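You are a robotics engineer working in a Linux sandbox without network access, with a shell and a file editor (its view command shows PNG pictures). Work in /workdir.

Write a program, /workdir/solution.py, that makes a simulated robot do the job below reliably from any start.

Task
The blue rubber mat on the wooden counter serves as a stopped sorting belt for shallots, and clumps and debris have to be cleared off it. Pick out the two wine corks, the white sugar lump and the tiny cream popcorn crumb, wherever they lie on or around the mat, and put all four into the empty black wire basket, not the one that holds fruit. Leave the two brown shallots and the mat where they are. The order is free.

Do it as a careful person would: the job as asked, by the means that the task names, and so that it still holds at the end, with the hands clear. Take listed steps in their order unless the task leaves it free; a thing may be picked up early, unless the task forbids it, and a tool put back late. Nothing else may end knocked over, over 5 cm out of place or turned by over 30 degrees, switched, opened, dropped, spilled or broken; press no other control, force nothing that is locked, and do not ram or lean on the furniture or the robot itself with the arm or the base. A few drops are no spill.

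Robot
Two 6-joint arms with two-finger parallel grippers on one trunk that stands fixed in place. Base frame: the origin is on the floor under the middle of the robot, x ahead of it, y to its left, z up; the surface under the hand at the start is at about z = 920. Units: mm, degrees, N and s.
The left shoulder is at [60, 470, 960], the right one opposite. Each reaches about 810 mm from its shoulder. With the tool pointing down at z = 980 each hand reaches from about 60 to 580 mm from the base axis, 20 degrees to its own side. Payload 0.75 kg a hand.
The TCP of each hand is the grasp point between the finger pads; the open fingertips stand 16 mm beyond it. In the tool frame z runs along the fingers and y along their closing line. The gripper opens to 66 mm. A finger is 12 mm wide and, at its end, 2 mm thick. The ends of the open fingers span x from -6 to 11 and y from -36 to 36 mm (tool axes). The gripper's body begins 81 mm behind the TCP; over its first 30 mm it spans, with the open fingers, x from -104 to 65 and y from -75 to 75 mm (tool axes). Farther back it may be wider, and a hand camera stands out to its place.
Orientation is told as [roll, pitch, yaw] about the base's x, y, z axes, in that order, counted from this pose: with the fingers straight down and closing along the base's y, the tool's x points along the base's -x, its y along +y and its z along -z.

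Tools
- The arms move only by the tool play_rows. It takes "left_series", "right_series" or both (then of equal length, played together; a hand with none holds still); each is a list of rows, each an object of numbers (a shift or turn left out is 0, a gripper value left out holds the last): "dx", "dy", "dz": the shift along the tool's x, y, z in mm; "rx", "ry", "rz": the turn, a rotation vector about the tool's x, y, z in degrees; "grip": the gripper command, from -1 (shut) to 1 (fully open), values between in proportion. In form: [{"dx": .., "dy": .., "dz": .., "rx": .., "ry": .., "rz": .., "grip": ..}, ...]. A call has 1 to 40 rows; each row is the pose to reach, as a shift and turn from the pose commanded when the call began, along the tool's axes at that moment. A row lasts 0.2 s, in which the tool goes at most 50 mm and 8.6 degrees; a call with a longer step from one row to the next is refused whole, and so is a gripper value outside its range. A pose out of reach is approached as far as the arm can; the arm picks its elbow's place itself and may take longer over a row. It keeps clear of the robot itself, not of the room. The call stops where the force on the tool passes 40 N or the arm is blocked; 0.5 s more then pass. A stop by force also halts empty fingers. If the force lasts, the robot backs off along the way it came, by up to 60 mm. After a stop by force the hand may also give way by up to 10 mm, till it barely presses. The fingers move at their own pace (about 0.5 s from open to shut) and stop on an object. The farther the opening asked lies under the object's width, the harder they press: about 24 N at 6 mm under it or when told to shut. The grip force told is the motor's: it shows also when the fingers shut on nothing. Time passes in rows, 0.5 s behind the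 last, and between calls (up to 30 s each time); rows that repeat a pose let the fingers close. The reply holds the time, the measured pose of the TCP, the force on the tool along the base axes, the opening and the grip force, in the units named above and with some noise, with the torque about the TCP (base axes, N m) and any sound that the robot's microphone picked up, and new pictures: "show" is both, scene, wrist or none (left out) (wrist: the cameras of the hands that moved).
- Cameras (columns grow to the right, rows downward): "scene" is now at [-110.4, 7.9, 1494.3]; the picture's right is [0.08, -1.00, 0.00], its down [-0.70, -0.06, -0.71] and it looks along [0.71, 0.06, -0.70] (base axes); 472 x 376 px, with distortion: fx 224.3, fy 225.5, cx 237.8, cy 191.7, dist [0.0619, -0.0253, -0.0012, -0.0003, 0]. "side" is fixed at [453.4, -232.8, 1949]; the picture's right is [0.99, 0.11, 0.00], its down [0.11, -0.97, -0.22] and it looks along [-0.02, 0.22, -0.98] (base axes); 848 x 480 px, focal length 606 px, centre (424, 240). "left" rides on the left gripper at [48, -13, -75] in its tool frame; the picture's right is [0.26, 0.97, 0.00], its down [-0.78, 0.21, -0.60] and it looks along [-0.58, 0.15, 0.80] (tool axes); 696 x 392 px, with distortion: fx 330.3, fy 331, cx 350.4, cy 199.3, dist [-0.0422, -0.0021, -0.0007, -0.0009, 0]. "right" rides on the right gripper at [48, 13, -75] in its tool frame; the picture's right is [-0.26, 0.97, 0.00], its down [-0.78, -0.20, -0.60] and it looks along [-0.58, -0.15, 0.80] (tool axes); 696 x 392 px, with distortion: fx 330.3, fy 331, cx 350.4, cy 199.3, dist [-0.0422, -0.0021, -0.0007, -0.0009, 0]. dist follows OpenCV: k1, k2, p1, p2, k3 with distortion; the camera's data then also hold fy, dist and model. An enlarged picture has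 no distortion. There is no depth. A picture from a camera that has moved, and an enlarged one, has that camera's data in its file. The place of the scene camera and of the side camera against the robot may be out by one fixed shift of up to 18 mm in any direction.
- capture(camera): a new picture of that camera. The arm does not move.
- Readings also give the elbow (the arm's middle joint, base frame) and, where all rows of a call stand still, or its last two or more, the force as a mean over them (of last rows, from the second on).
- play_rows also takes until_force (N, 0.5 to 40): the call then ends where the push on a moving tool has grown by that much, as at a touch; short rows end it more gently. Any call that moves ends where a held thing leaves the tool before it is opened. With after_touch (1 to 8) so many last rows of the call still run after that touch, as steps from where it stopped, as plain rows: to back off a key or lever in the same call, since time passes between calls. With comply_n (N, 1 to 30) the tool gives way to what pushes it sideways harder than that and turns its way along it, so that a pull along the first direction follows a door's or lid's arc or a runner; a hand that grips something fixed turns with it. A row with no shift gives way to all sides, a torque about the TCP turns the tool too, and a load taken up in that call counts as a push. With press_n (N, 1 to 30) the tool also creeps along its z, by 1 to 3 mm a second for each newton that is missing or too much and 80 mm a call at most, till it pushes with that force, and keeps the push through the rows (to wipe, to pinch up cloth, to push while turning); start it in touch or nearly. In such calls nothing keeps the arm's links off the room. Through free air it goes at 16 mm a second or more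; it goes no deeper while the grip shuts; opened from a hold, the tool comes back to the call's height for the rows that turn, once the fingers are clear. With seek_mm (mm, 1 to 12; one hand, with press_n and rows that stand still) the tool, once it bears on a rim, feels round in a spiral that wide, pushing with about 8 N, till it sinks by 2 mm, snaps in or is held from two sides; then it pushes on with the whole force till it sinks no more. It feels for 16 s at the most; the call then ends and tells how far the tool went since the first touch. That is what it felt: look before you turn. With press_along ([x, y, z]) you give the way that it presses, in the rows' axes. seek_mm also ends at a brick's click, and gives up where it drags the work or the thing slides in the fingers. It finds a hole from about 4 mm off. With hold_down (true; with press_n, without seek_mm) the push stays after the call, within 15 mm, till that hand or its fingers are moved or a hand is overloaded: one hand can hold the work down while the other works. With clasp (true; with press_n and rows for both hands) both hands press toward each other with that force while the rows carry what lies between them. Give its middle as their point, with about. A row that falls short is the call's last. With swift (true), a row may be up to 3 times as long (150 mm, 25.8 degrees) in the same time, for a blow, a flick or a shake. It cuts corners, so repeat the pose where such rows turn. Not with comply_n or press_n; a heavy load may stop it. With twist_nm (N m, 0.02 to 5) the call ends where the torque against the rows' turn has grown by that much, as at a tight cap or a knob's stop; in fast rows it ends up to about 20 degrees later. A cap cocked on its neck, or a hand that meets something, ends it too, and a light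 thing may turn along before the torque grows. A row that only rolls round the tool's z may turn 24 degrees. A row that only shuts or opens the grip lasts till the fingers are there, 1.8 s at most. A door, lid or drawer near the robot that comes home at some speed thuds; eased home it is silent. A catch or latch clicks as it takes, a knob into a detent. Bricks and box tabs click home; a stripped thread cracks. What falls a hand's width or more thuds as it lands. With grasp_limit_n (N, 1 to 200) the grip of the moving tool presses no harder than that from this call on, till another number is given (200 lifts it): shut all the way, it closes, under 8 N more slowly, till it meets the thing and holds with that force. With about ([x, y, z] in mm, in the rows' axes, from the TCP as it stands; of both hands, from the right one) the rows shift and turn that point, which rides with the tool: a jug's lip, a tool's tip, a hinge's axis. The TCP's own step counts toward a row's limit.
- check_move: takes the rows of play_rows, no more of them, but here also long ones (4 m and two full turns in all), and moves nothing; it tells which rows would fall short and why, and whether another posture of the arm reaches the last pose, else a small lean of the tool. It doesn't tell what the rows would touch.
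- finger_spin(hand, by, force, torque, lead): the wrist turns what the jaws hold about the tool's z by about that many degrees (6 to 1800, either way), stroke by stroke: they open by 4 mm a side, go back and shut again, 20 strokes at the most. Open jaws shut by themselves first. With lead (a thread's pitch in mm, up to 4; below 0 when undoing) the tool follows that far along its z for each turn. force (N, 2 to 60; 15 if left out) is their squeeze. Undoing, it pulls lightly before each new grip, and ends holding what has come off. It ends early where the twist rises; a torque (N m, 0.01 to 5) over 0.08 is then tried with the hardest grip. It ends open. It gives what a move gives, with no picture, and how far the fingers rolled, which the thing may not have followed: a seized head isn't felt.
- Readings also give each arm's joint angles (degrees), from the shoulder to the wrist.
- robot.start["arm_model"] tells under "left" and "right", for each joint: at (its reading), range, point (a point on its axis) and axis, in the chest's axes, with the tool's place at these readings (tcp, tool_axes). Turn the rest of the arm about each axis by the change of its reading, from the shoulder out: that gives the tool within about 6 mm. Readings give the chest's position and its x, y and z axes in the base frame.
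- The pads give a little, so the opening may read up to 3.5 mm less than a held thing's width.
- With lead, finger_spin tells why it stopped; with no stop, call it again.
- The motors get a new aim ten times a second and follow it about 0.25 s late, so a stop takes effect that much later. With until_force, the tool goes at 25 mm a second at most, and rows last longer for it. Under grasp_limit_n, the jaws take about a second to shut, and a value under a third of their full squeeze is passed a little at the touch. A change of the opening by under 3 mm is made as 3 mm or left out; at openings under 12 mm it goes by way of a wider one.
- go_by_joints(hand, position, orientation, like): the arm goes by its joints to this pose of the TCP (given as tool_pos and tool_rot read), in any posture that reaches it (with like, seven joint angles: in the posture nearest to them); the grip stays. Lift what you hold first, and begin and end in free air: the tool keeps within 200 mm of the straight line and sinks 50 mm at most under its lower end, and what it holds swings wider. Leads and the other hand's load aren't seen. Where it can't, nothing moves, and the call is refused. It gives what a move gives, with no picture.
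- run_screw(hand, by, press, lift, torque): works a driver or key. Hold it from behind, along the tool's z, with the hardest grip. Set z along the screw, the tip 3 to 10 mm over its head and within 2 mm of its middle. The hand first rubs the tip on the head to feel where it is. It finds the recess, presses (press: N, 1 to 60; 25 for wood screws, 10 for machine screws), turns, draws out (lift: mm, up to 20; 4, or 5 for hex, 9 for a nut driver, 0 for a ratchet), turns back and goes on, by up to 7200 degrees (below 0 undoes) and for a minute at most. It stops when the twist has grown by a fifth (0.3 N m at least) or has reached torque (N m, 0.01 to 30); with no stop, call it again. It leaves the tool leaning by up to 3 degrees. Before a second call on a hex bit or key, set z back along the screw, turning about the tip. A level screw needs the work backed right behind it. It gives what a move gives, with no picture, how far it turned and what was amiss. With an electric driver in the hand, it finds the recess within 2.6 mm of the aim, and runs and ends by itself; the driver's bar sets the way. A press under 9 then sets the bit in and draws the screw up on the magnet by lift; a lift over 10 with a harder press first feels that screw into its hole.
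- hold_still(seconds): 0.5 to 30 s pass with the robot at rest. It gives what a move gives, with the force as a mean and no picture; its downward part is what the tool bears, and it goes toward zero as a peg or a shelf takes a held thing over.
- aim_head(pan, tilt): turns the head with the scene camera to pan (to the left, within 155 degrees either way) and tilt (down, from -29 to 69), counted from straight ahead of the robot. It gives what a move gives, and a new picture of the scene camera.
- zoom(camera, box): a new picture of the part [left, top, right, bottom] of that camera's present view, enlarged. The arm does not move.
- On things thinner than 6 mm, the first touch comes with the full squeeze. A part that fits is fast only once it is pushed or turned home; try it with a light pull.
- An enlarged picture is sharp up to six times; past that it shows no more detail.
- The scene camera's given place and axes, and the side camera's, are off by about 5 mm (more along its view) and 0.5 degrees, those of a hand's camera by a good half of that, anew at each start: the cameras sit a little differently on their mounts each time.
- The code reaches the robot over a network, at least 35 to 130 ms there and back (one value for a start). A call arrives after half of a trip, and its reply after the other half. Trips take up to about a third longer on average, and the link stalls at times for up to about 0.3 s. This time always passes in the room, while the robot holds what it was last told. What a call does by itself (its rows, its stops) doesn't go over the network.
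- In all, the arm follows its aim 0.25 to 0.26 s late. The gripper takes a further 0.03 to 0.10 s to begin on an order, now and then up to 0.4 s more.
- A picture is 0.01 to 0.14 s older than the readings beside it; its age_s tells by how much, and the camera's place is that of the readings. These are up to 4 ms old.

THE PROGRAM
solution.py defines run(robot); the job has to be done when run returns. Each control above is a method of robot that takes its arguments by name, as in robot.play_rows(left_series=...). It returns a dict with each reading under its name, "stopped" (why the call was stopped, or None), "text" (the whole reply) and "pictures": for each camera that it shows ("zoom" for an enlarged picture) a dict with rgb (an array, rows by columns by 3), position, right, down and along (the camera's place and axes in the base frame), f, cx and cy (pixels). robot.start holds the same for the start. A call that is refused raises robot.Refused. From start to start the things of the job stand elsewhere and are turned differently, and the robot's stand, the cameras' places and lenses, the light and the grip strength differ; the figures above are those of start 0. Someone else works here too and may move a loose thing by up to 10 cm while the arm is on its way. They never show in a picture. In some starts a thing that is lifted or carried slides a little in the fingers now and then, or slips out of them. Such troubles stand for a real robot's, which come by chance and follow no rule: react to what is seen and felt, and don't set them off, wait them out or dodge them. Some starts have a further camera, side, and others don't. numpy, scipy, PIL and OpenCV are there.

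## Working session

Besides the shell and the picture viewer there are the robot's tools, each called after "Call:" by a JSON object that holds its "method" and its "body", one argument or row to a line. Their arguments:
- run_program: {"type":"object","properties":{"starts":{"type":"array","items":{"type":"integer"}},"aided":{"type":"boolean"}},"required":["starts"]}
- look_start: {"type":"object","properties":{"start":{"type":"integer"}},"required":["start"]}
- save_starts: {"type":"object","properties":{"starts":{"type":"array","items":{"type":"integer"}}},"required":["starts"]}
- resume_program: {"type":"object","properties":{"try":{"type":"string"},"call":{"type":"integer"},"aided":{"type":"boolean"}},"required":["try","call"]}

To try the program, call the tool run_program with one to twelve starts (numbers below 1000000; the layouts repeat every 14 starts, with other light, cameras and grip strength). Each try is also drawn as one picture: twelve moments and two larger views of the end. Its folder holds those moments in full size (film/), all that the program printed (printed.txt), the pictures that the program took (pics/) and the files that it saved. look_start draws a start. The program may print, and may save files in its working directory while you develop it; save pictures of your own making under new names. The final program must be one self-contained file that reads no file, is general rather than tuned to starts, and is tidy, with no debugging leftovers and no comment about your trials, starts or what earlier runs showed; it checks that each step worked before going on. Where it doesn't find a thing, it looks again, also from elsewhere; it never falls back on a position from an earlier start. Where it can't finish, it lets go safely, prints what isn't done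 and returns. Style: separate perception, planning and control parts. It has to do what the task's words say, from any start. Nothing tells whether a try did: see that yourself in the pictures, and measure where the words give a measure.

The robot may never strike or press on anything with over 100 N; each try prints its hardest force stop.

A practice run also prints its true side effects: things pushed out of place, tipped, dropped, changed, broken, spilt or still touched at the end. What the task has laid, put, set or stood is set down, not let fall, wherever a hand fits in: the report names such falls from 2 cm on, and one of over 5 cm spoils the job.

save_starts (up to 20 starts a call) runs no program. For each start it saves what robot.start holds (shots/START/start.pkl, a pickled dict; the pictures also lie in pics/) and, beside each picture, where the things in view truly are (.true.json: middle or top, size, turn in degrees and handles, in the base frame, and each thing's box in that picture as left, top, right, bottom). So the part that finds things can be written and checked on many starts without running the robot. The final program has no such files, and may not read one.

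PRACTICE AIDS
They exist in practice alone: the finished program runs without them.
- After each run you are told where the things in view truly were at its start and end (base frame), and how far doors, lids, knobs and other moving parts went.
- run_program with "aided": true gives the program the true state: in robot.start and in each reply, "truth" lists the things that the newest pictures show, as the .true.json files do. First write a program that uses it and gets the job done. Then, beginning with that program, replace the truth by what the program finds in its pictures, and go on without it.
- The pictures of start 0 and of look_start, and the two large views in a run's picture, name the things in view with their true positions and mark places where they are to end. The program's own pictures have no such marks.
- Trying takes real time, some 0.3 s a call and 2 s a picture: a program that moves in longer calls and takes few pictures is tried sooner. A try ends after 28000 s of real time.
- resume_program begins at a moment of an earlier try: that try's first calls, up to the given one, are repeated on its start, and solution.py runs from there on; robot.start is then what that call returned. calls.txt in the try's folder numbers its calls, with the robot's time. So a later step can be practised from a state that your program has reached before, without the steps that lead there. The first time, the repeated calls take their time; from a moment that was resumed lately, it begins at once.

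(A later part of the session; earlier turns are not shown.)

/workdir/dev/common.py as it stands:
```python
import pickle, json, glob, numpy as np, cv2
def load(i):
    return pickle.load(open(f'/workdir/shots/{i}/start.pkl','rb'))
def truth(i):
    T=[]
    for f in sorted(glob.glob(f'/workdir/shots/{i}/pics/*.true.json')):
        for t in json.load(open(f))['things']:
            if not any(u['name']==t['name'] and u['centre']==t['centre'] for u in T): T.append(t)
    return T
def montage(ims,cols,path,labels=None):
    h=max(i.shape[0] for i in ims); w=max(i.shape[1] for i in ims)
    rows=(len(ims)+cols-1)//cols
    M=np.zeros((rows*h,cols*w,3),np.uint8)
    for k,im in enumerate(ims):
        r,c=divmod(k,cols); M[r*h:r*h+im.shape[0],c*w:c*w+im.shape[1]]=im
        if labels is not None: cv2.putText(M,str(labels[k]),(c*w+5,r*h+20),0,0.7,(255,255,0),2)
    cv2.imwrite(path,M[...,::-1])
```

```bash
cd /workdir; cat dev/fr2.py dev/edge.py dev/model3.py dev/fing.py; cat solution.py
```

```text
from common import *
from kin import *
from scipy.optimize import least_squares
import sys
np.set_printoptions(precision=2,suppress=True,linewidth=200)
def grav(h,q):
    p,F,a,o=chain(h,q); e,w=o[2],o[3]
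    ms=[(0.8,(o[1]+e)*.6-o[1]*.2,2),(0.7,(e+w)/2,3),(0.9,w+F@[-10,0,90],6)]
    t=np.zeros(6)
    for m,c,n in ms:
        for j in range(n): t[j]+=a[j]@np.cross(c-o[j],[0,0,-9.81*m])/1000
    return t
if __name__=='__main__':
 for run in sys.argv[1:]:
  L=pickle.load(open(run+'/log.pkl','rb'))
  for h in ('left','right'):
    r=L[0]; q=q6(r,h); p0,Rr=np.array(r[h+'_tool_pos']),rot_of(r[h+'_tool_rot'])
    S=[];pc=np.zeros(3);Rc=np.eye(3)
    for r in L:
        if 'cmd' in r and r['cmd'][0]==h:
            _,d,w=r['cmd']; pc=pc+Rc@d; Rc=Rc@Rot.from_rotvec(w,degrees=True).as_matrix()
            qn=q6(r,h); S.append((pc,Rc,qn,qn-q,np.array(r[h+'_tool_pos']),rot_of(r[h+'_tool_rot']),jac(h,qn),grav(h,qn),r.get(h+'_mean force',r[h+'_force']))); q=qn
    def lags(x):
        P=p0+x[:3]; R=Rot.from_rotvec(x[3:6],degrees=True).as_matrix()@Rr
        return np.array([np.degrees(np.linalg.solve(J,np.r_[P+R@pc-p,Rot.from_matrix(R@Rc@Rm.T).as_rotvec()])) for pc,Rc,qn,dq,p,Rm,J,g,F in S])
    DQ=np.array([s[3] for s in S]); G=np.array([s[7] for s in S]); ok=abs(DQ)>1.5
    def res(x):
        m=x[6:12]*np.sign(DQ)+x[12:18]*G
        return np.r_[((lags(x)-m)*ok).ravel(),x[12:18]*.01]
    s=least_squares(res,np.zeros(18)); x=s.x
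    print(h,'p0',x[:6],'fric',x[6:12],'grav',x[12:18],'rms',s.fun[:-6].reshape(-1,6).std(0))
    if h=='right' and run==sys.argv[1]:
        for l,s in zip(lags(x),S): print(s[3],l,s[7][[1,2,4]],(s[6][:3].T@s[8]/1000)[:3])
from common import *
from kin import *
from scipy.optimize import least_squares
from scipy import ndimage as ndi
def norm_pts(pic,uv):
    K=np.array([[pic['f'],0,pic['cx']],[0,pic.get('fy',pic['f']),pic['cy']],[0,0,1]])
    return cv2.undistortPoints(np.asarray(uv,np.float64).reshape(-1,1,2),K,np.array(pic.get('dist',np.zeros(5)))).reshape(-1,2)
def camR(pic):
    U,_,V=np.linalg.svd(np.stack([pic['right'],pic['down'],pic['along']],1)); return U@V
def blue(rgb):
    f=rgb.astype(np.float32); return (f[...,2]+f[...,1])/2-f[...,0]
def edge_points(pic,off=0.0):
    rgb=pic['rgb']; f=cv2.GaussianBlur(rgb.astype(np.float32),(0,0),0.8); b=blue(f); lum=f.mean(2)
    m=(b>35)&(b>0.25*lum)
    n,lab,st,_=cv2.connectedComponentsWithStats(m.astype(np.uint8))
    m=np.isin(lab,[i for i in range(1,n) if st[i,4]>600]).astype(np.uint8)
    cs,_=cv2.findContours(m,cv2.RETR_EXTERNAL,cv2.CHAIN_APPROX_NONE)
    out=[]
    H,W=m.shape
    for c in cs:
        c=c[:,0].astype(float); N=len(c)
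        if N<60: continue
        i=np.arange(0,N,4); k=10
        win=c[(i[:,None]+np.arange(-k,k+1))%N]; mid=win.mean(1); t=win[:,-1]-win[:,0]; t/=np.linalg.norm(t,axis=1)[:,None]+1e-9
        nn=np.stack([-t[:,1],t[:,0]],1)
        ok=abs(((win-mid[:,None])*nn[:,None]).sum(2)).max(1)<1.3
        ok&=(mid[:,0]>7)&(mid[:,0]<W-8)&(mid[:,1]>7)&(mid[:,1]<H-8)
        mid,nn=mid[ok],nn[ok]
        if not len(mid): continue
        s=np.arange(-6,6.01,.25); P=mid[:,None]+s[:,None]*nn[:,None]
        pb=ndi.map_coordinates(b,[P[...,1],P[...,0]],order=1); pl=ndi.map_coordinates(lum,[P[...,1],P[...,0]],order=1)
        bi,bo=pb[:,:6].mean(1),pb[:,-6:].mean(1)
        ok=(bi>35)&(bo<5)&(pl[:,-6:].mean(1)>0.55*pl[:,:6].mean(1))
        fr=np.clip((pb-bo[:,None])/(bi-bo+1e-6)[:,None],0,1); e=fr.sum(1)*.25-6.125
        out.append(np.c_[(mid+e[:,None]*nn+off)[ok],nn[ok]])
    return np.vstack(out) if out else np.zeros((0,4))
def edge_res(xy,C,R,mat,side=None):
    d=np.c_[xy,np.ones(len(xy))]@R.T; t=(923-C[2])/np.minimum(d[:,2],-1e-3); P=C[:2]+d[:,:2]*t[:,None]-mat[:2]
    D=np.stack([P[:,0],P[:,1],-P[:,0],-P[:,1]],1)-180
    if side is None: return D.argmax(1),D.max(1)
    N=np.array([[1,0,0],[0,1,0],[-1,0,0],[0,-1,0.]])[side]; A=np.r_[mat[:2],923]+N*180; T=np.cross([0,0,1],N)
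    n=np.cross(A-C,T)@R; n/=np.linalg.norm(n[:,:2],axis=1)[:,None]
    return (n[:,:2]*xy).sum(1)+n[:,2]
def fit_pose(pic,mat,sig=(20,4),off=0.):
    E=edge_points(pic,off); xy=norm_pts(pic,E[:,:2]) if len(E) else np.zeros((0,2)); C0=pic['position']; Rc=camR(pic)
    def pose(x): return C0+x[:3],Rot.from_rotvec(x[3:],degrees=True).as_matrix()@Rc
    x=np.zeros(6)
    for gate,sc in ((70,10),(25,3),(8,1),(4,.7)):
        side,D=edge_res(xy,*pose(x),mat); ok=abs(D)<gate
        s=least_squares(lambda x:np.r_[edge_res(xy[ok],*pose(x),mat,side[ok])*pic['f'],x[:3]/sig[0],x[3:]/sig[1]],x,loss='soft_l1',f_scale=sc); x=s.x
    cov=np.linalg.inv(s.jac.T@s.jac)
    return dict(x=x,pose=pose(x),xy=xy[ok],side=side[ok],rms=s.fun[:-6].std(),sd=np.sqrt(np.diag(cov)),n=np.bincount(side[ok],minlength=4),E=E,ok=ok)
MATS={0:np.array([420,175.]),9:np.array([550,92.])}
if __name__=='__main__':
  np.set_printoptions(precision=1,suppress=True,linewidth=200)
  for s in (0,9):
    L=pickle.load(open(f'../runs/004_start{s}/log.pkl','rb')); out=[]
    for d in L:
        if 'left_tool_pos' in d: last=d
        if d['tag']=='mat':
            f=fit_pose(d['pictures']['zoom'],MATS[s]); print('scene',f['x'],f['rms'],f['sd'],f['n'])
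        if d['tag']=='cal':
            h,pic=list(d['pictures'].items())[0]; f=fit_pose(pic,MATS[s]); q=q6(last,h)
            p,R=np.array(last[h+'_tool_pos']),rot_of(last[h+'_tool_rot']); C,Rc=f['pose']; dR=Rc@camR(pic).T
            tcp=C+dR@(p-pic['position'])
            out.append(dict(h=h,q=q,p=p,R=R,pic={k:v for k,v in pic.items() if k!='rgb'},f=f))
            if s==0 and f['sd'].max()<1.2: print(h[0],q,'dTCP',R.T@(tcp-p),'rot(tool)',R.T@f['x'][3:],'rms %.2f'%f['rms'],f['n'])
    pickle.dump(out,open(f'cal{s}.pkl','wb'))
from edge import *
from fr2 import grav
np.set_printoptions(precision=2,suppress=True,linewidth=220)
names=['off']*6+['flex']*2+['cam']*3+['camrot']*3+['base']*3+['tilt']*2+['len']*2
def basis(d,h):
    p,F,a,o=chain(h,d['q']); C=d['pic']['position']; g=grav(h,d['q']); R=d['R']; k=np.pi/180; T=[]
    for j in range(6): T.append(np.r_[np.cross(a[j],C-o[j]),a[j]]*k)
    T+=[T[1]*(g[1]-5),T[4]*g[4]]
    T+=[np.r_[R[:,i],0,0,0] for i in range(3)]+[np.r_[0,0,0,R[:,i]*k] for i in range(3)]+[np.r_[e,0,0,0] for e in np.eye(3)]
    T+=[np.r_[np.cross(e,C-o[0]),e]*k for e in np.eye(3)[:2]]
    T+=[np.r_[(o[2]-o[1])/306,0,0,0],np.r_[(o[3]-o[2])/300,0,0,0]]
    return np.array(T).T
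def fit(D,mat,sig):
    x=np.zeros(len(sig))
    for it in range(8):
        A=[];b=[]
        for d in D:
            t=d['B']@x
            def r(t): return edge_res(d['f']['xy'],d['pic']['position']+t[:3],Rot.from_rotvec(t[3:]).as_matrix()@d['Rc'],mat,d['f']['side'])*330
            r0=r(t); A.append(np.stack([(r(t+e)-r0)/e.sum() for e in np.diag([.01]*3+[1e-5]*3)],1)@d['B']); b.append(r0)
        A=np.vstack(A); b=np.concatenate(b); w=1/(1+(b/max(.5,20/3**it))**2)
        H=A.T@(A*w[:,None])+np.diag(1/sig**2); x-=np.linalg.solve(H,A.T@(w*b)+x/sig**2)
    return x,np.sqrt(np.mean(np.minimum(b*b,1)))
if __name__=='__main__':
  for s in (0,9):
    A=pickle.load(open(f'cal{s}.pkl','rb'))
    for h in ('left','right'):
        D=[d for d in A if d['h']==h and len(d['f']['xy'])>20 and d['f']['rms']<.5]
        for d in D: d['B']=basis(d,h); d['Rc']=camR(d['pic'])
        print('==',s,h)
        for use in ('','f','t','l','ftl'):
            sig=np.r_[[3]*6,np.array([.2,2])*('f' in use),[4]*3,[.3]*3,[10]*3,np.ones(2)*('t' in use),np.ones(2)*3*('l' in use)]+1e-5
            x,r=fit(D,MATS[s],sig); print('%4s %.3f'%(use,r),x[:6],x[6:8],'cam',x[8:11],x[11:14],'base',x[14:17],x[17:19],x[19:])
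from edge import *
np.set_printoptions(precision=2,suppress=True,linewidth=200)
def samples():
    S=[]
    for i in range(20):
        s=load(i)
        for h in ('left','right'): S.append(((i,h),s['pictures'][h],np.array(s[h+'_tool_pos']),rot_of(s[h+'_tool_rot']),66.))
    for d in pickle.load(open('../runs/002_start0/log.pkl','rb')):
        if 'left_tool_pos' in d: last=d
        if d['tag']=='grip' and 'left' in d['pictures'] and last['left_gripper_width']>5:
            S.append(((0,'left'),d['pictures']['left'],np.array(last['left_tool_pos']),rot_of(last['left_tool_rot']),last['left_gripper_width']))
    return S
S=samples()
def outline(G,w):
    out=[]
    for s in (-1,1):
        P=G.copy(); P[:,1]=s*(w/2+P[:,1])
        for a,b,n in ((0,1,14),(1,2,5),(2,3,12)):
            t=np.linspace(.15,.88,n)[:,None]; out.append(np.c_[P[a]+(P[b]-P[a])*t,np.tile(P[b]-P[a],(n,1))*s])
    return np.vstack(out)
def px(sm,O,m):
    _,pic,p,R,w=sm; q=dict(pic); dR=Rot.from_rotvec(R@m[3:],degrees=True).as_matrix()
    q['position']=pic['position']+R@m[:3]
    for k in('right','down','along'): q[k]=dR@pic[k]
    u=proj(q,p+O[:,:3]@R.T); t=proj(q,p+(O[:,:3]+.01*O[:,3:])@R.T)-u; t/=np.linalg.norm(t,axis=1)[:,None]
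    return u,np.c_[t[:,1],-t[:,0]]
G=np.array([[16,13.5,-14],[9,1.5,16],[-2,0,16],[-12.5,2,-14.]])
M={}
lum={id(s):cv2.GaussianBlur(np.log(s[1]['rgb'].max(2).astype(np.float32)+25),(0,0),1) for s in S}
def at(L,u): return ndi.map_coordinates(L,[u[...,1],u[...,0]],order=1,mode='nearest')
for s in S:
    if s[0] in M: continue
    O=outline(G,s[4]); best=(-9,)
    u0,n=px(s,O,np.zeros(6)); Jm=np.stack([px(s,O,np.eye(6)[k])[0]-u0 for k in range(3)])
    g=np.stack(np.meshgrid(*[np.arange(-9,9.1,1)]*3),-1).reshape(-1,3); U=u0+np.tensordot(g,Jm,1)
    sc=np.clip(at(lum[id(s)],U-3*n)-at(lum[id(s)],U+3*n),-.8,.8).mean(1); k=sc.argmax(); M[s[0]]=np.r_[g[k],0,0,0]
keys=list(M)
for it,rng in enumerate((6,4,3)):
    obs=[]
    for s in S:
        u,n=px(s,outline(G,s[4]),M[s[0]]); t=np.arange(-rng-2,rng+2.01,.25); I=cv2.GaussianBlur(s[1]['rgb'].max(2).astype(np.float32),(0,0),1)
        pr=at(I,u[:,None]+t[:,None]*n[:,None]); g=pr[:,:-8]-pr[:,8:]; k=g.argmax(1); ok=(g.max(1)>20)&(k>0)&(k<g.shape[1]-1)
        obs.append((u+t[k+4][:,None]*n,ok))
    def unpack(x):
        Gn=G.copy(); Gn[:,:2]+=x[:8].reshape(4,2); Gn[1:3,2]+=x[8:10]; return Gn,{k:x[10+6*i:16+6*i] for i,k in enumerate(keys)}
    def res(x):
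        Gn,Mn=unpack(x); r=[]
        for s,(o,ok) in zip(S,obs):
            u,n=px(s,outline(Gn,s[4]),Mn[s[0]]); r.append(((u-o)*n).sum(1)[ok])
        return np.r_[np.concatenate(r),(x[10:].reshape(-1,6)/[3,3,3,.3,.3,.3]).ravel()*.5,x[:10]*.02]
    so=least_squares(res,np.r_[np.zeros(10),np.concatenate([M[k] for k in keys])],loss='soft_l1',f_scale=.6,max_nfev=6); G,M=unpack(so.x)
    print(G,np.median(abs(so.fun)))
A=np.array(list(M.values())); print(A.mean(0),A.std(0)); print(M[0,'left'],M[0,'right'],M[9,'left'],M[9,'right'])
out=[]
for s in S[:4]+S[-5:]:
    im=cv2.resize((255*(s[1]['rgb']/255.)**.6).astype(np.uint8),None,fx=2,fy=2)
    for u in px(s,outline(G,s[4]),M[s[0]])[0]: cv2.circle(im,tuple(np.round(u*2+.5).astype(int).tolist()),2,(255,0,0),-1)
    out.append(im[150:560,320:1060])
montage(out[:2]+out[4:8],3,'../view/a.png')
import numpy as np, pickle
from scipy.spatial.transform import Rotation as Rot
R0=np.diag([-1.,1,-1])
def rot_of(rpy): return Rot.from_euler('xyz',rpy,degrees=True).as_matrix()@R0
def frame(yaw,lean=0,side=0,spin=0):
    return Rot.from_euler('ZYX',[yaw,-lean,side],degrees=True).as_matrix()@R0@Rot.from_euler('z',spin,degrees=True).as_matrix()
SH={'left':np.array([60,470,960.]),'right':np.array([60,-470,960.])}
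def radial(hand,p): d=np.array(p)-SH[hand]; return np.degrees(np.arctan2(d[1],d[0]))
class X:
    def __init__(s,robot):
        s.r=robot; s.last=robot.start; s.log=[]; s.rec('start',robot.start)
    def rec(s,tag,r):
        d={k:v for k,v in r.items() if k!='pictures'}; d['tag']=tag
        d['pictures']={c:dict(p) for c,p in r.get('pictures',{}).items()}
        s.log.append(d)
        if 'left_tool_pos' in r: s.last=r
        return r
    def pose(s,h): return np.array(s.last[h+'_tool_pos'],float),rot_of(s.last[h+'_tool_rot'])
    def rel(s,h,d,w,grip=None,step=35,tag='move',hold=0,**kw):
        n=int(max(1,np.ceil(np.linalg.norm(d)/step),np.ceil(np.linalg.norm(w)/7)))
        rows=[]
        for i in list(range(1,n+1))+[n]*hold:
            t=i/n; row=dict(zip(('dx','dy','dz','rx','ry','rz'),map(float,np.r_[np.array(d)*t,np.array(w)*t])))
            if grip is not None: row['grip']=grip
            rows.append(row)
        r=s.rec(tag,s.r.play_rows(**{h+'_series':rows},**kw))
        s.log[-1]['cmd']=(h,np.array(d),np.array(w))
        return r
    def goto(s,h,p,R,it=1,**kw):
        for _ in range(it):
            p0,Rm=s.pose(h)
            r=s.rel(h,Rm.T@(np.array(p)-p0),Rot.from_matrix(Rm.T@R).as_rotvec(degrees=True),**kw)
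            p1,R1=s.pose(h)
            print(h,'t',r['time'],'err',np.round(p1-p,1),np.round(Rot.from_matrix(R1@R.T).as_rotvec(degrees=True),1),'F',r[h+'_force'],'q',r[h+'_joint angles'],r['stopped'])
        return r
    def cap(s,c,tag='cap'): return s.rec(tag,s.r.capture(camera=c))
    def zoom(s,c,box,tag='zoom'): return s.rec(tag,s.r.zoom(camera=c,box=[int(b) for b in box]))
    def save(s): pickle.dump(s.log,open('log.pkl','wb'))
def proj(pic,P):
    d=np.atleast_2d(P)-pic['position']; z=d@pic['along']; x=d@pic['right']/z; y=d@pic['down']/z
    if 'dist' in pic:
        k1,k2,p1,p2,k3=pic['dist']; r2=x*x+y*y; k=1+k1*r2+k2*r2*r2+k3*r2**3
        x,y=x*k+2*p1*x*y+p2*(r2+2*x*x),y*k+p1*(r2+2*y*y)+2*p2*x*y
    return np.stack([pic['cx']+pic['f']*x,pic['cy']+pic.get('fy',pic['f'])*y],-1)
def box_at(pic,P,half):
    u,v=proj(pic,P)[0]; h,w=pic['rgb'].shape[:2]; d=np.linalg.norm(np.array(P)-pic['position']); a=half*pic['f']/d
    return [max(0,u-a),max(0,v-a),min(w,u+a),min(h,v+a)]
def run(robot):
    x=X(robot)
    x.goto('left',np.array([250,470,1160.]),frame(0))
    def series():
        x.cap('right','cal')
        for s in (0.5,0.5,2):
            x.rec('hold',robot.hold_still(seconds=s)); x.cap('right','cal')
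    x.goto('right',np.array([260,-380,1130.]),frame(40,20))
    x.goto('right',np.array([270,-320,1150.]),frame(40,30))
    x.goto('right',np.array([450,-160,1150.]),frame(40,10)); series()
    x.goto('right',np.array([500,-130,1060.]),frame(40,20)); series()
    x.goto('right',np.array([300,-200,1150.]),frame(60,30))
    x.goto('right',np.array([260,-10,1150.]),frame(67,10)); series()
    x.goto('right',np.array([290,40,1060.]),frame(67,20)); series()
    x.goto('right',np.array([260,0,1060.]),frame(67,0)); series()
    x.goto('right',np.array([240,-30,1060.]),frame(67,-8)); series()
    x.goto('right',np.array([260,0,1060.]),frame(67,4)); series()
    x.goto('right',np.array([290,40,1010.]),frame(67,20)); series()
    r=x.rec('j',robot.go_by_joints(hand='right',position=[300,-100,1120],orientation=[0,-20,50])); print(r['text'])
    r=x.rel('right',np.zeros(3),np.zeros(3),show='wrist'); print(r['text'])
    x.save()
```

View /workdir/view/scenes.png

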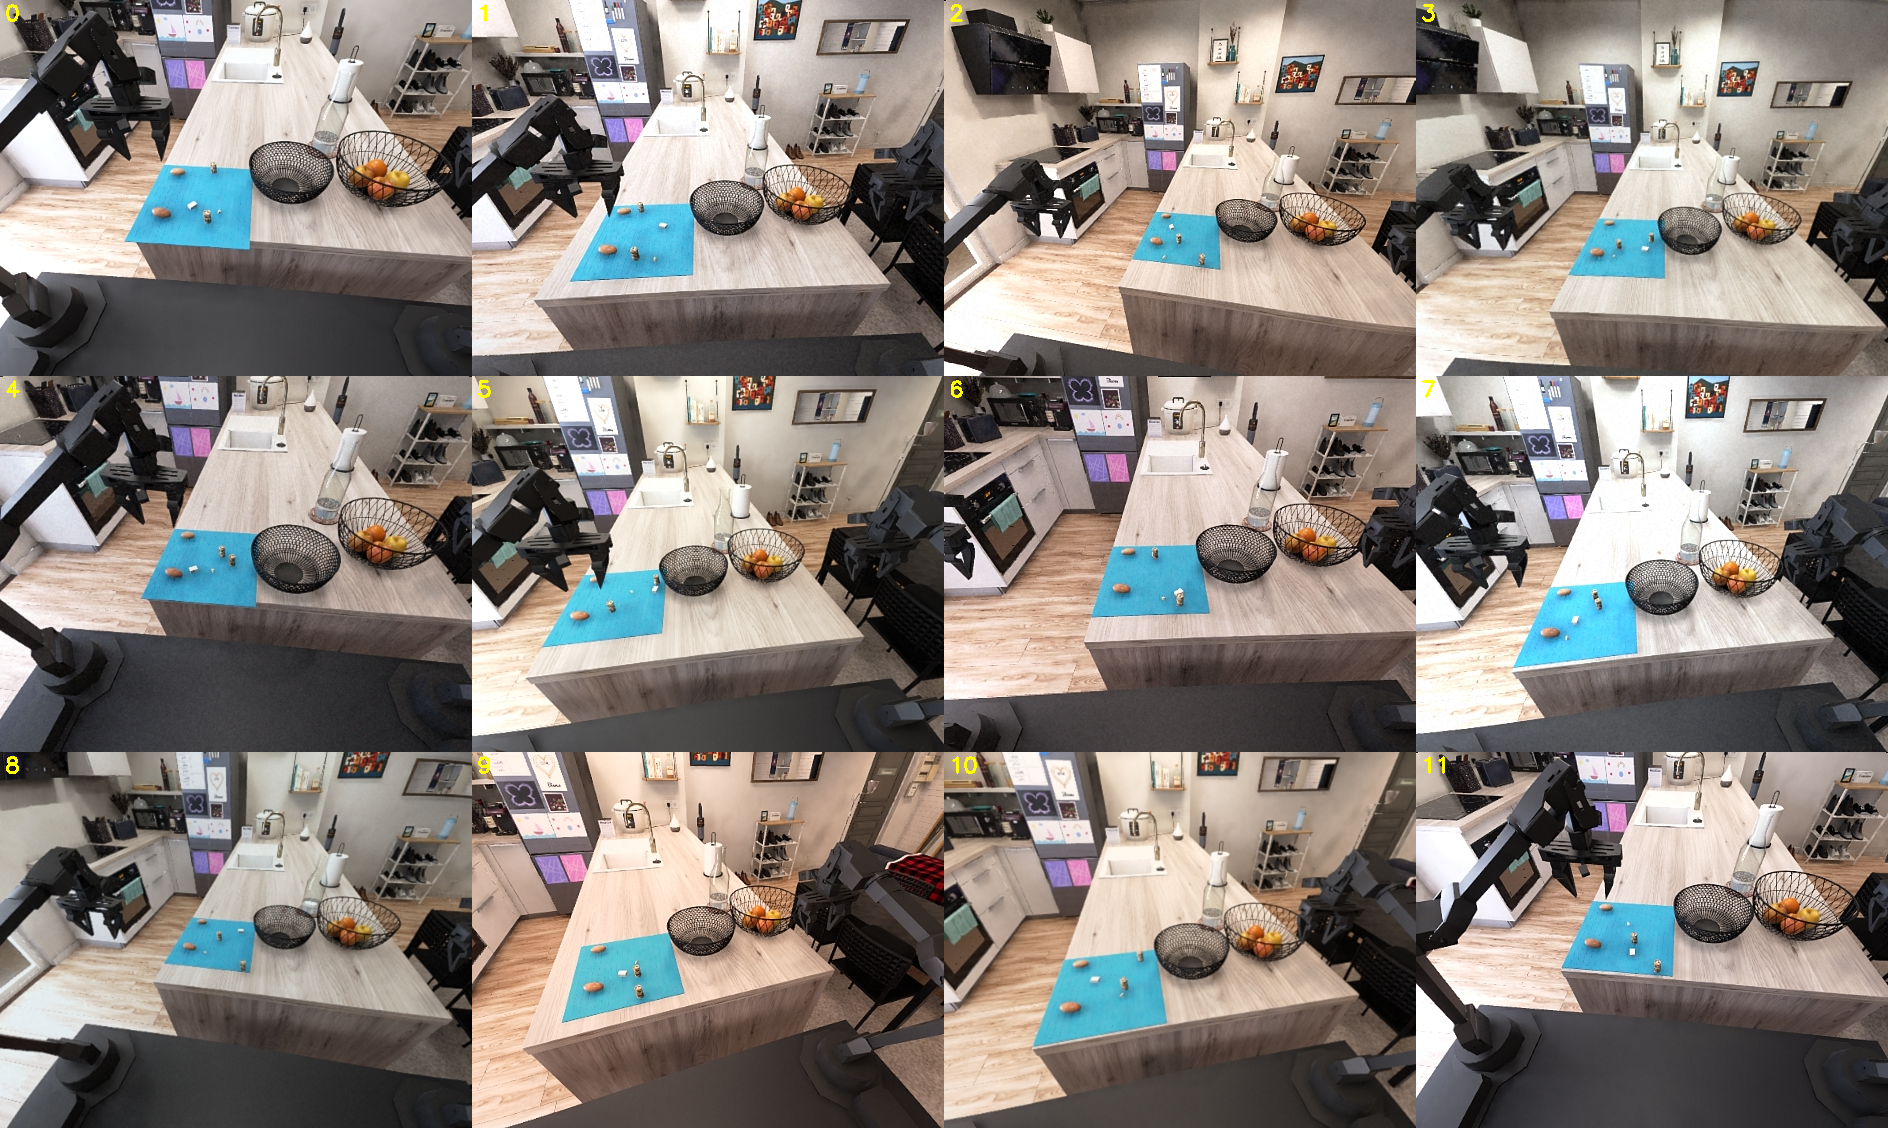

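```bash
cd /workdir; ls runs/004_start0 runs/004_start0/pics | head -50; python3 -c "
import sys; sys.path.insert(0,'dev')
from common import *
for t in truth(0): print(t)
for i in range(14):
    print(i,[(t['name'][:7],[int(x) for x in t['centre'][:2]],t.get('turn')) for t in truth(i) if any(k in t['name'] for k in ('cork','sugar','crumb','pop','shallot'))])
"; cat dev/geo.py
```

```text
runs/004_start0:
calls.txt
film
film.png
log.pkl
pics
printed.txt
solution.py

runs/004_start0/pics:
000_left.json
000_left.png
000_right.json
000_right.png
000_scene.json
000_scene.png
000_side.json
000_side.png
001_scene.json
001_scene.png
003_zoom.json
003_zoom.png
004_zoom.json
004_zoom.png
007_left.json
007_left.png
009_left.json
009_left.png
011_left.json
011_left.png
014_left.json
014_left.png
016_left.json
016_left.png
018_left.json
018_left.png
020_left.json
020_left.png
023_left.json
023_left.png
025_left.json
025_left.png
028_left.json
028_left.png
030_left.json
030_left.png
032_left.json
032_left.png
034_left.json
034_left.png
{'name': 'wine cork', 'centre': [330.0, 129.0, 944.0], 'size': [22.0, 22.0, 42.0], 'yaw': -112.0, 'tilt': 0, 'foot_top_z': [923.0, 965.0], 'box': [229, 51, 263, 84]}
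{'name': 'mesh basket', 'centre': [508.0, -125.0, 973.0], 'size': [270.0, 263.0, 106.0], 'yaw': 87.0, 'tilt': 0, 'foot_top_z': [920.0, 1026.0], 'box': [-11, 59, 84, 285]}
{'name': 'wine cork', 'centre': [569.0, 147.0, 944.0], 'size': [22.0, 22.0, 42.0], 'yaw': -166.0, 'tilt': 0, 'foot_top_z': [923.0, 965.0], 'box': [228, 227, 253, 259]}
{'name': 'popcorn crumb', 'centre': [367.0, 99.0, 928.0], 'size': [12.0, 10.0, 11.0], 'yaw': 31.0, 'tilt': 0, 'foot_top_z': [923.0, 934.0], 'box': [213, 84, 224, 97]}
{'name': 'sugar lump', 'centre': [385.0, 190.0, 929.0], 'size': [18.0, 27.0, 12.0], 'yaw': 48.0, 'tilt': 0, 'foot_top_z': [923.0, 935.0], 'box': [283, 115, 313, 141]}
{'name': 'apple', 'centre': [481.0, -426.0, 956.0], 'size': [76.0, 76.0, 69.0], 'yaw': -95.0, 'tilt': 7, 'foot_top_z': [917.0, 996.0]}
{'name': 'shallot', 'centre': [341.0, 277.0, 937.0], 'size': [59.0, 31.0, 29.0], 'yaw': -90.0, 'tilt': 12, 'foot_top_z': [915.0, 958.0], 'box': [358, 99, 408, 134]}
{'name': 'fruit basket', 'centre': [530.0, -435.0, 988.0], 'size': [310.0, 302.0, 136.0], 'yaw': -90.0, 'tilt': 0, 'foot_top_z': [920.0, 1056.0]}
{'name': 'apple', 'centre': [522.0, -491.0, 957.0], 'size': [73.0, 73.0, 67.0], 'yaw': -87.0, 'tilt': 4, 'foot_top_z': [921.0, 994.0]}
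{'name': 'apple', 'centre': [539.0, -384.0, 959.0], 'size': [75.0, 75.0, 69.0], 'yaw': -72.0, 'tilt': 20, 'foot_top_z': [910.0, 1007.0]}
{'name': 'drying mat', 'centre': [420.0, 175.0, 921.0], 'size': [360.0, 360.0, 3.0], 'yaw': -90.0, 'tilt': 0, 'foot_top_z': [920.0, 923.0], 'box': [117, -11, 490, 276]}
{'name': 'orange', 'centre': [584.0, -443.0, 961.0], 'size': [77.0, 77.0, 73.0], 'yaw': -91.0, 'tilt': 27, 'foot_top_z': [904.0, 1018.0]}
{'name': 'shallot', 'centre': [544.0, 281.0, 936.0], 'size': [57.0, 30.0, 28.0], 'yaw': -90.0, 'tilt': 19, 'foot_top_z': [915.0, 957.0], 'box': [320, 238, 357, 258]}
0 [('wine co', [330, 129], None), ('wine co', [569, 147], None), ('popcorn', [367, 99], None), ('sugar l', [385, 190], None), ('shallot', [341, 277], None), ('shallot', [544, 281], None)]
1 [('wine co', [392, 209], None), ('wine co', [635, 243], None), ('popcorn', [379, 145], None), ('sugar l', [535, 141], None), ('shallot', [421, 305], None), ('shallot', [624, 309], None)]
2 [('wine co', [462, 19], None), ('wine co', [568, 128], None), ('popcorn', [463, 173], None), ('sugar l', [666, 183], None), ('shallot', [546, 227], None)]
3 [('wine co', [592, 56], None), ('wine co', [541, 195], None), ('popcorn', [487, 204], None), ('sugar l', [534, 80], None), ('shallot', [500, 277], None)]
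4 [('wine co', [422, 86], None), ('wine co', [464, 128], None), ('popcorn', [382, 150], None), ('sugar l', [381, 218], None), ('shallot', [352, 277], None), ('shallot', [555, 281], None)]
5 [('wine co', [485, 278], None), ('wine co', [618, 129], None), ('popcorn', [573, 224], None), ('sugar l', [574, 134], None), ('shallot', [463, 377], None)]
6 [('wine co', [390, -14], None), ('wine co', [630, 74], None), ('sugar l', [434, -12], None), ('shallot', [453, 177], None)]
7 [('wine co', [489, 131], None), ('wine co', [542, 151], None), ('popcorn', [360, 220], None), ('sugar l', [433, 208], None), ('shallot', [383, 277], None), ('shallot', [586, 281], None)]
8 [('wine co', [428, 76], None), ('wine co', [600, 210], None), ('popcorn', [496, 248], None), ('sugar l', [678, 117], None), ('shallot', [516, 327], None)]
9 [('wine co', [400, 52], None), ('wine co', [496, 55], None), ('sugar l', [514, 107], None), ('shallot', [471, 194], None)]
10 [('wine co', [437, 69], None), ('wine co', [575, 10], None), ('sugar l', [491, 171], None), ('shallot', [377, 227], None), ('shallot', [580, 231], None)]
11 [('wine co', [298, 46], None), ('wine co', [413, 137], None), ('popcorn', [503, 172], None), ('sugar l', [359, 136], None), ('shallot', [381, 277], None), ('shallot', [584, 281], None)]
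12 [('wine co', [364, 114], None), ('wine co', [667, 181], None), ('popcorn', [389, 171], None), ('sugar l', [514, 97], None), ('shallot', [421, 296], None)]
13 [('wine co', [406, 230], None), ('wine co', [562, 316], None), ('popcorn', [512, 299], None), ('sugar l', [551, 132], None), ('shallot', [471, 331], None)]
from common import *
from lib0 import *
L=pickle.load(open('../runs/003_start0/log.pkl','rb'))
def g(im): return (255*(im/255.)**0.5).astype(np.uint8)
out=[]
last=None
for i,d in enumerate(L):
    if 'left_tool_pos' in d: last=d
    if d['tag'].startswith('grip') and not L[i-1]['tag'].startswith('grip'):
        pic=d['pictures']['zoom']; p=np.array(last['left_tool_pos']); R=rot_of(last['left_tool_rot'])
        ax=0 if d['tag']=='gripy' else 1
        s=3.5
        zz,aa=np.meshgrid(np.arange(-230,40,1/s),np.arange(-125,100,1/s))
        P=p+zz.reshape(-1,1)*R[:,2]+aa.reshape(-1,1)*R[:,ax]
        uv=proj(pic,P).astype(np.float32).reshape(*zz.shape,2)
        im=g(cv2.remap(pic['rgb'],uv[...,0],uv[...,1],cv2.INTER_CUBIC))
        for j in (1,2):
            pic=L[i+j]['pictures']['zoom']; uv=proj(pic,P).astype(np.float32).reshape(*zz.shape,2)
            m=(uv[...,0]>1)&(uv[...,0]<470)&(uv[...,1]>1)&(uv[...,1]<374)
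            im[m]=g(cv2.remap(pic['rgb'],uv[...,0],uv[...,1],cv2.INTER_CUBIC))[m]
        for v in range(-220,40,20):
            u=int((v+230)*s); cv2.line(im,(u,0),(u,im.shape[0]),(255,0,0) if v else (0,255,0),1); cv2.putText(im,str(v),(u+2,12),0,.45,(255,255,0),1)
        for v in range(-120,100,20):
            u=int((v+125)*s); cv2.line(im,(0,u),(im.shape[1],u),(255,0,0) if v else (0,255,0),1); cv2.putText(im,str(v),(2,u-2),0,.45,(255,255,0),1)
        out.append(im)
montage(out,2,'../view/a.png')
montage([d['pictures']['right']['rgb'] for d in L if d['tag']=='basket'],2,'../view/b.png')
```

```bash
cd /workdir/dev; python3 -c "
from common import *
out=[]
for s in (0,9):
    L=pickle.load(open(f'../runs/004_start{s}/log.pkl','rb'))
    z=[d['pictures']['zoom']['rgb'] for d in L if d['tag'] in('mat','basket')]
    out.append(np.hstack(z)[:, :696*2])
    c=[list(d['pictures'].values())[0]['rgb'] for d in L if d['tag']=='cal']
    print(len(c))
    out+= [c[3],c[14],c[22],c[28],c[35]]
out=[cv2.resize(o,(696,int(o.shape[0]*696/o.shape[1]))) for o in out]
montage(out,3,'../view/a.png')
"
```

```text
76
76
```

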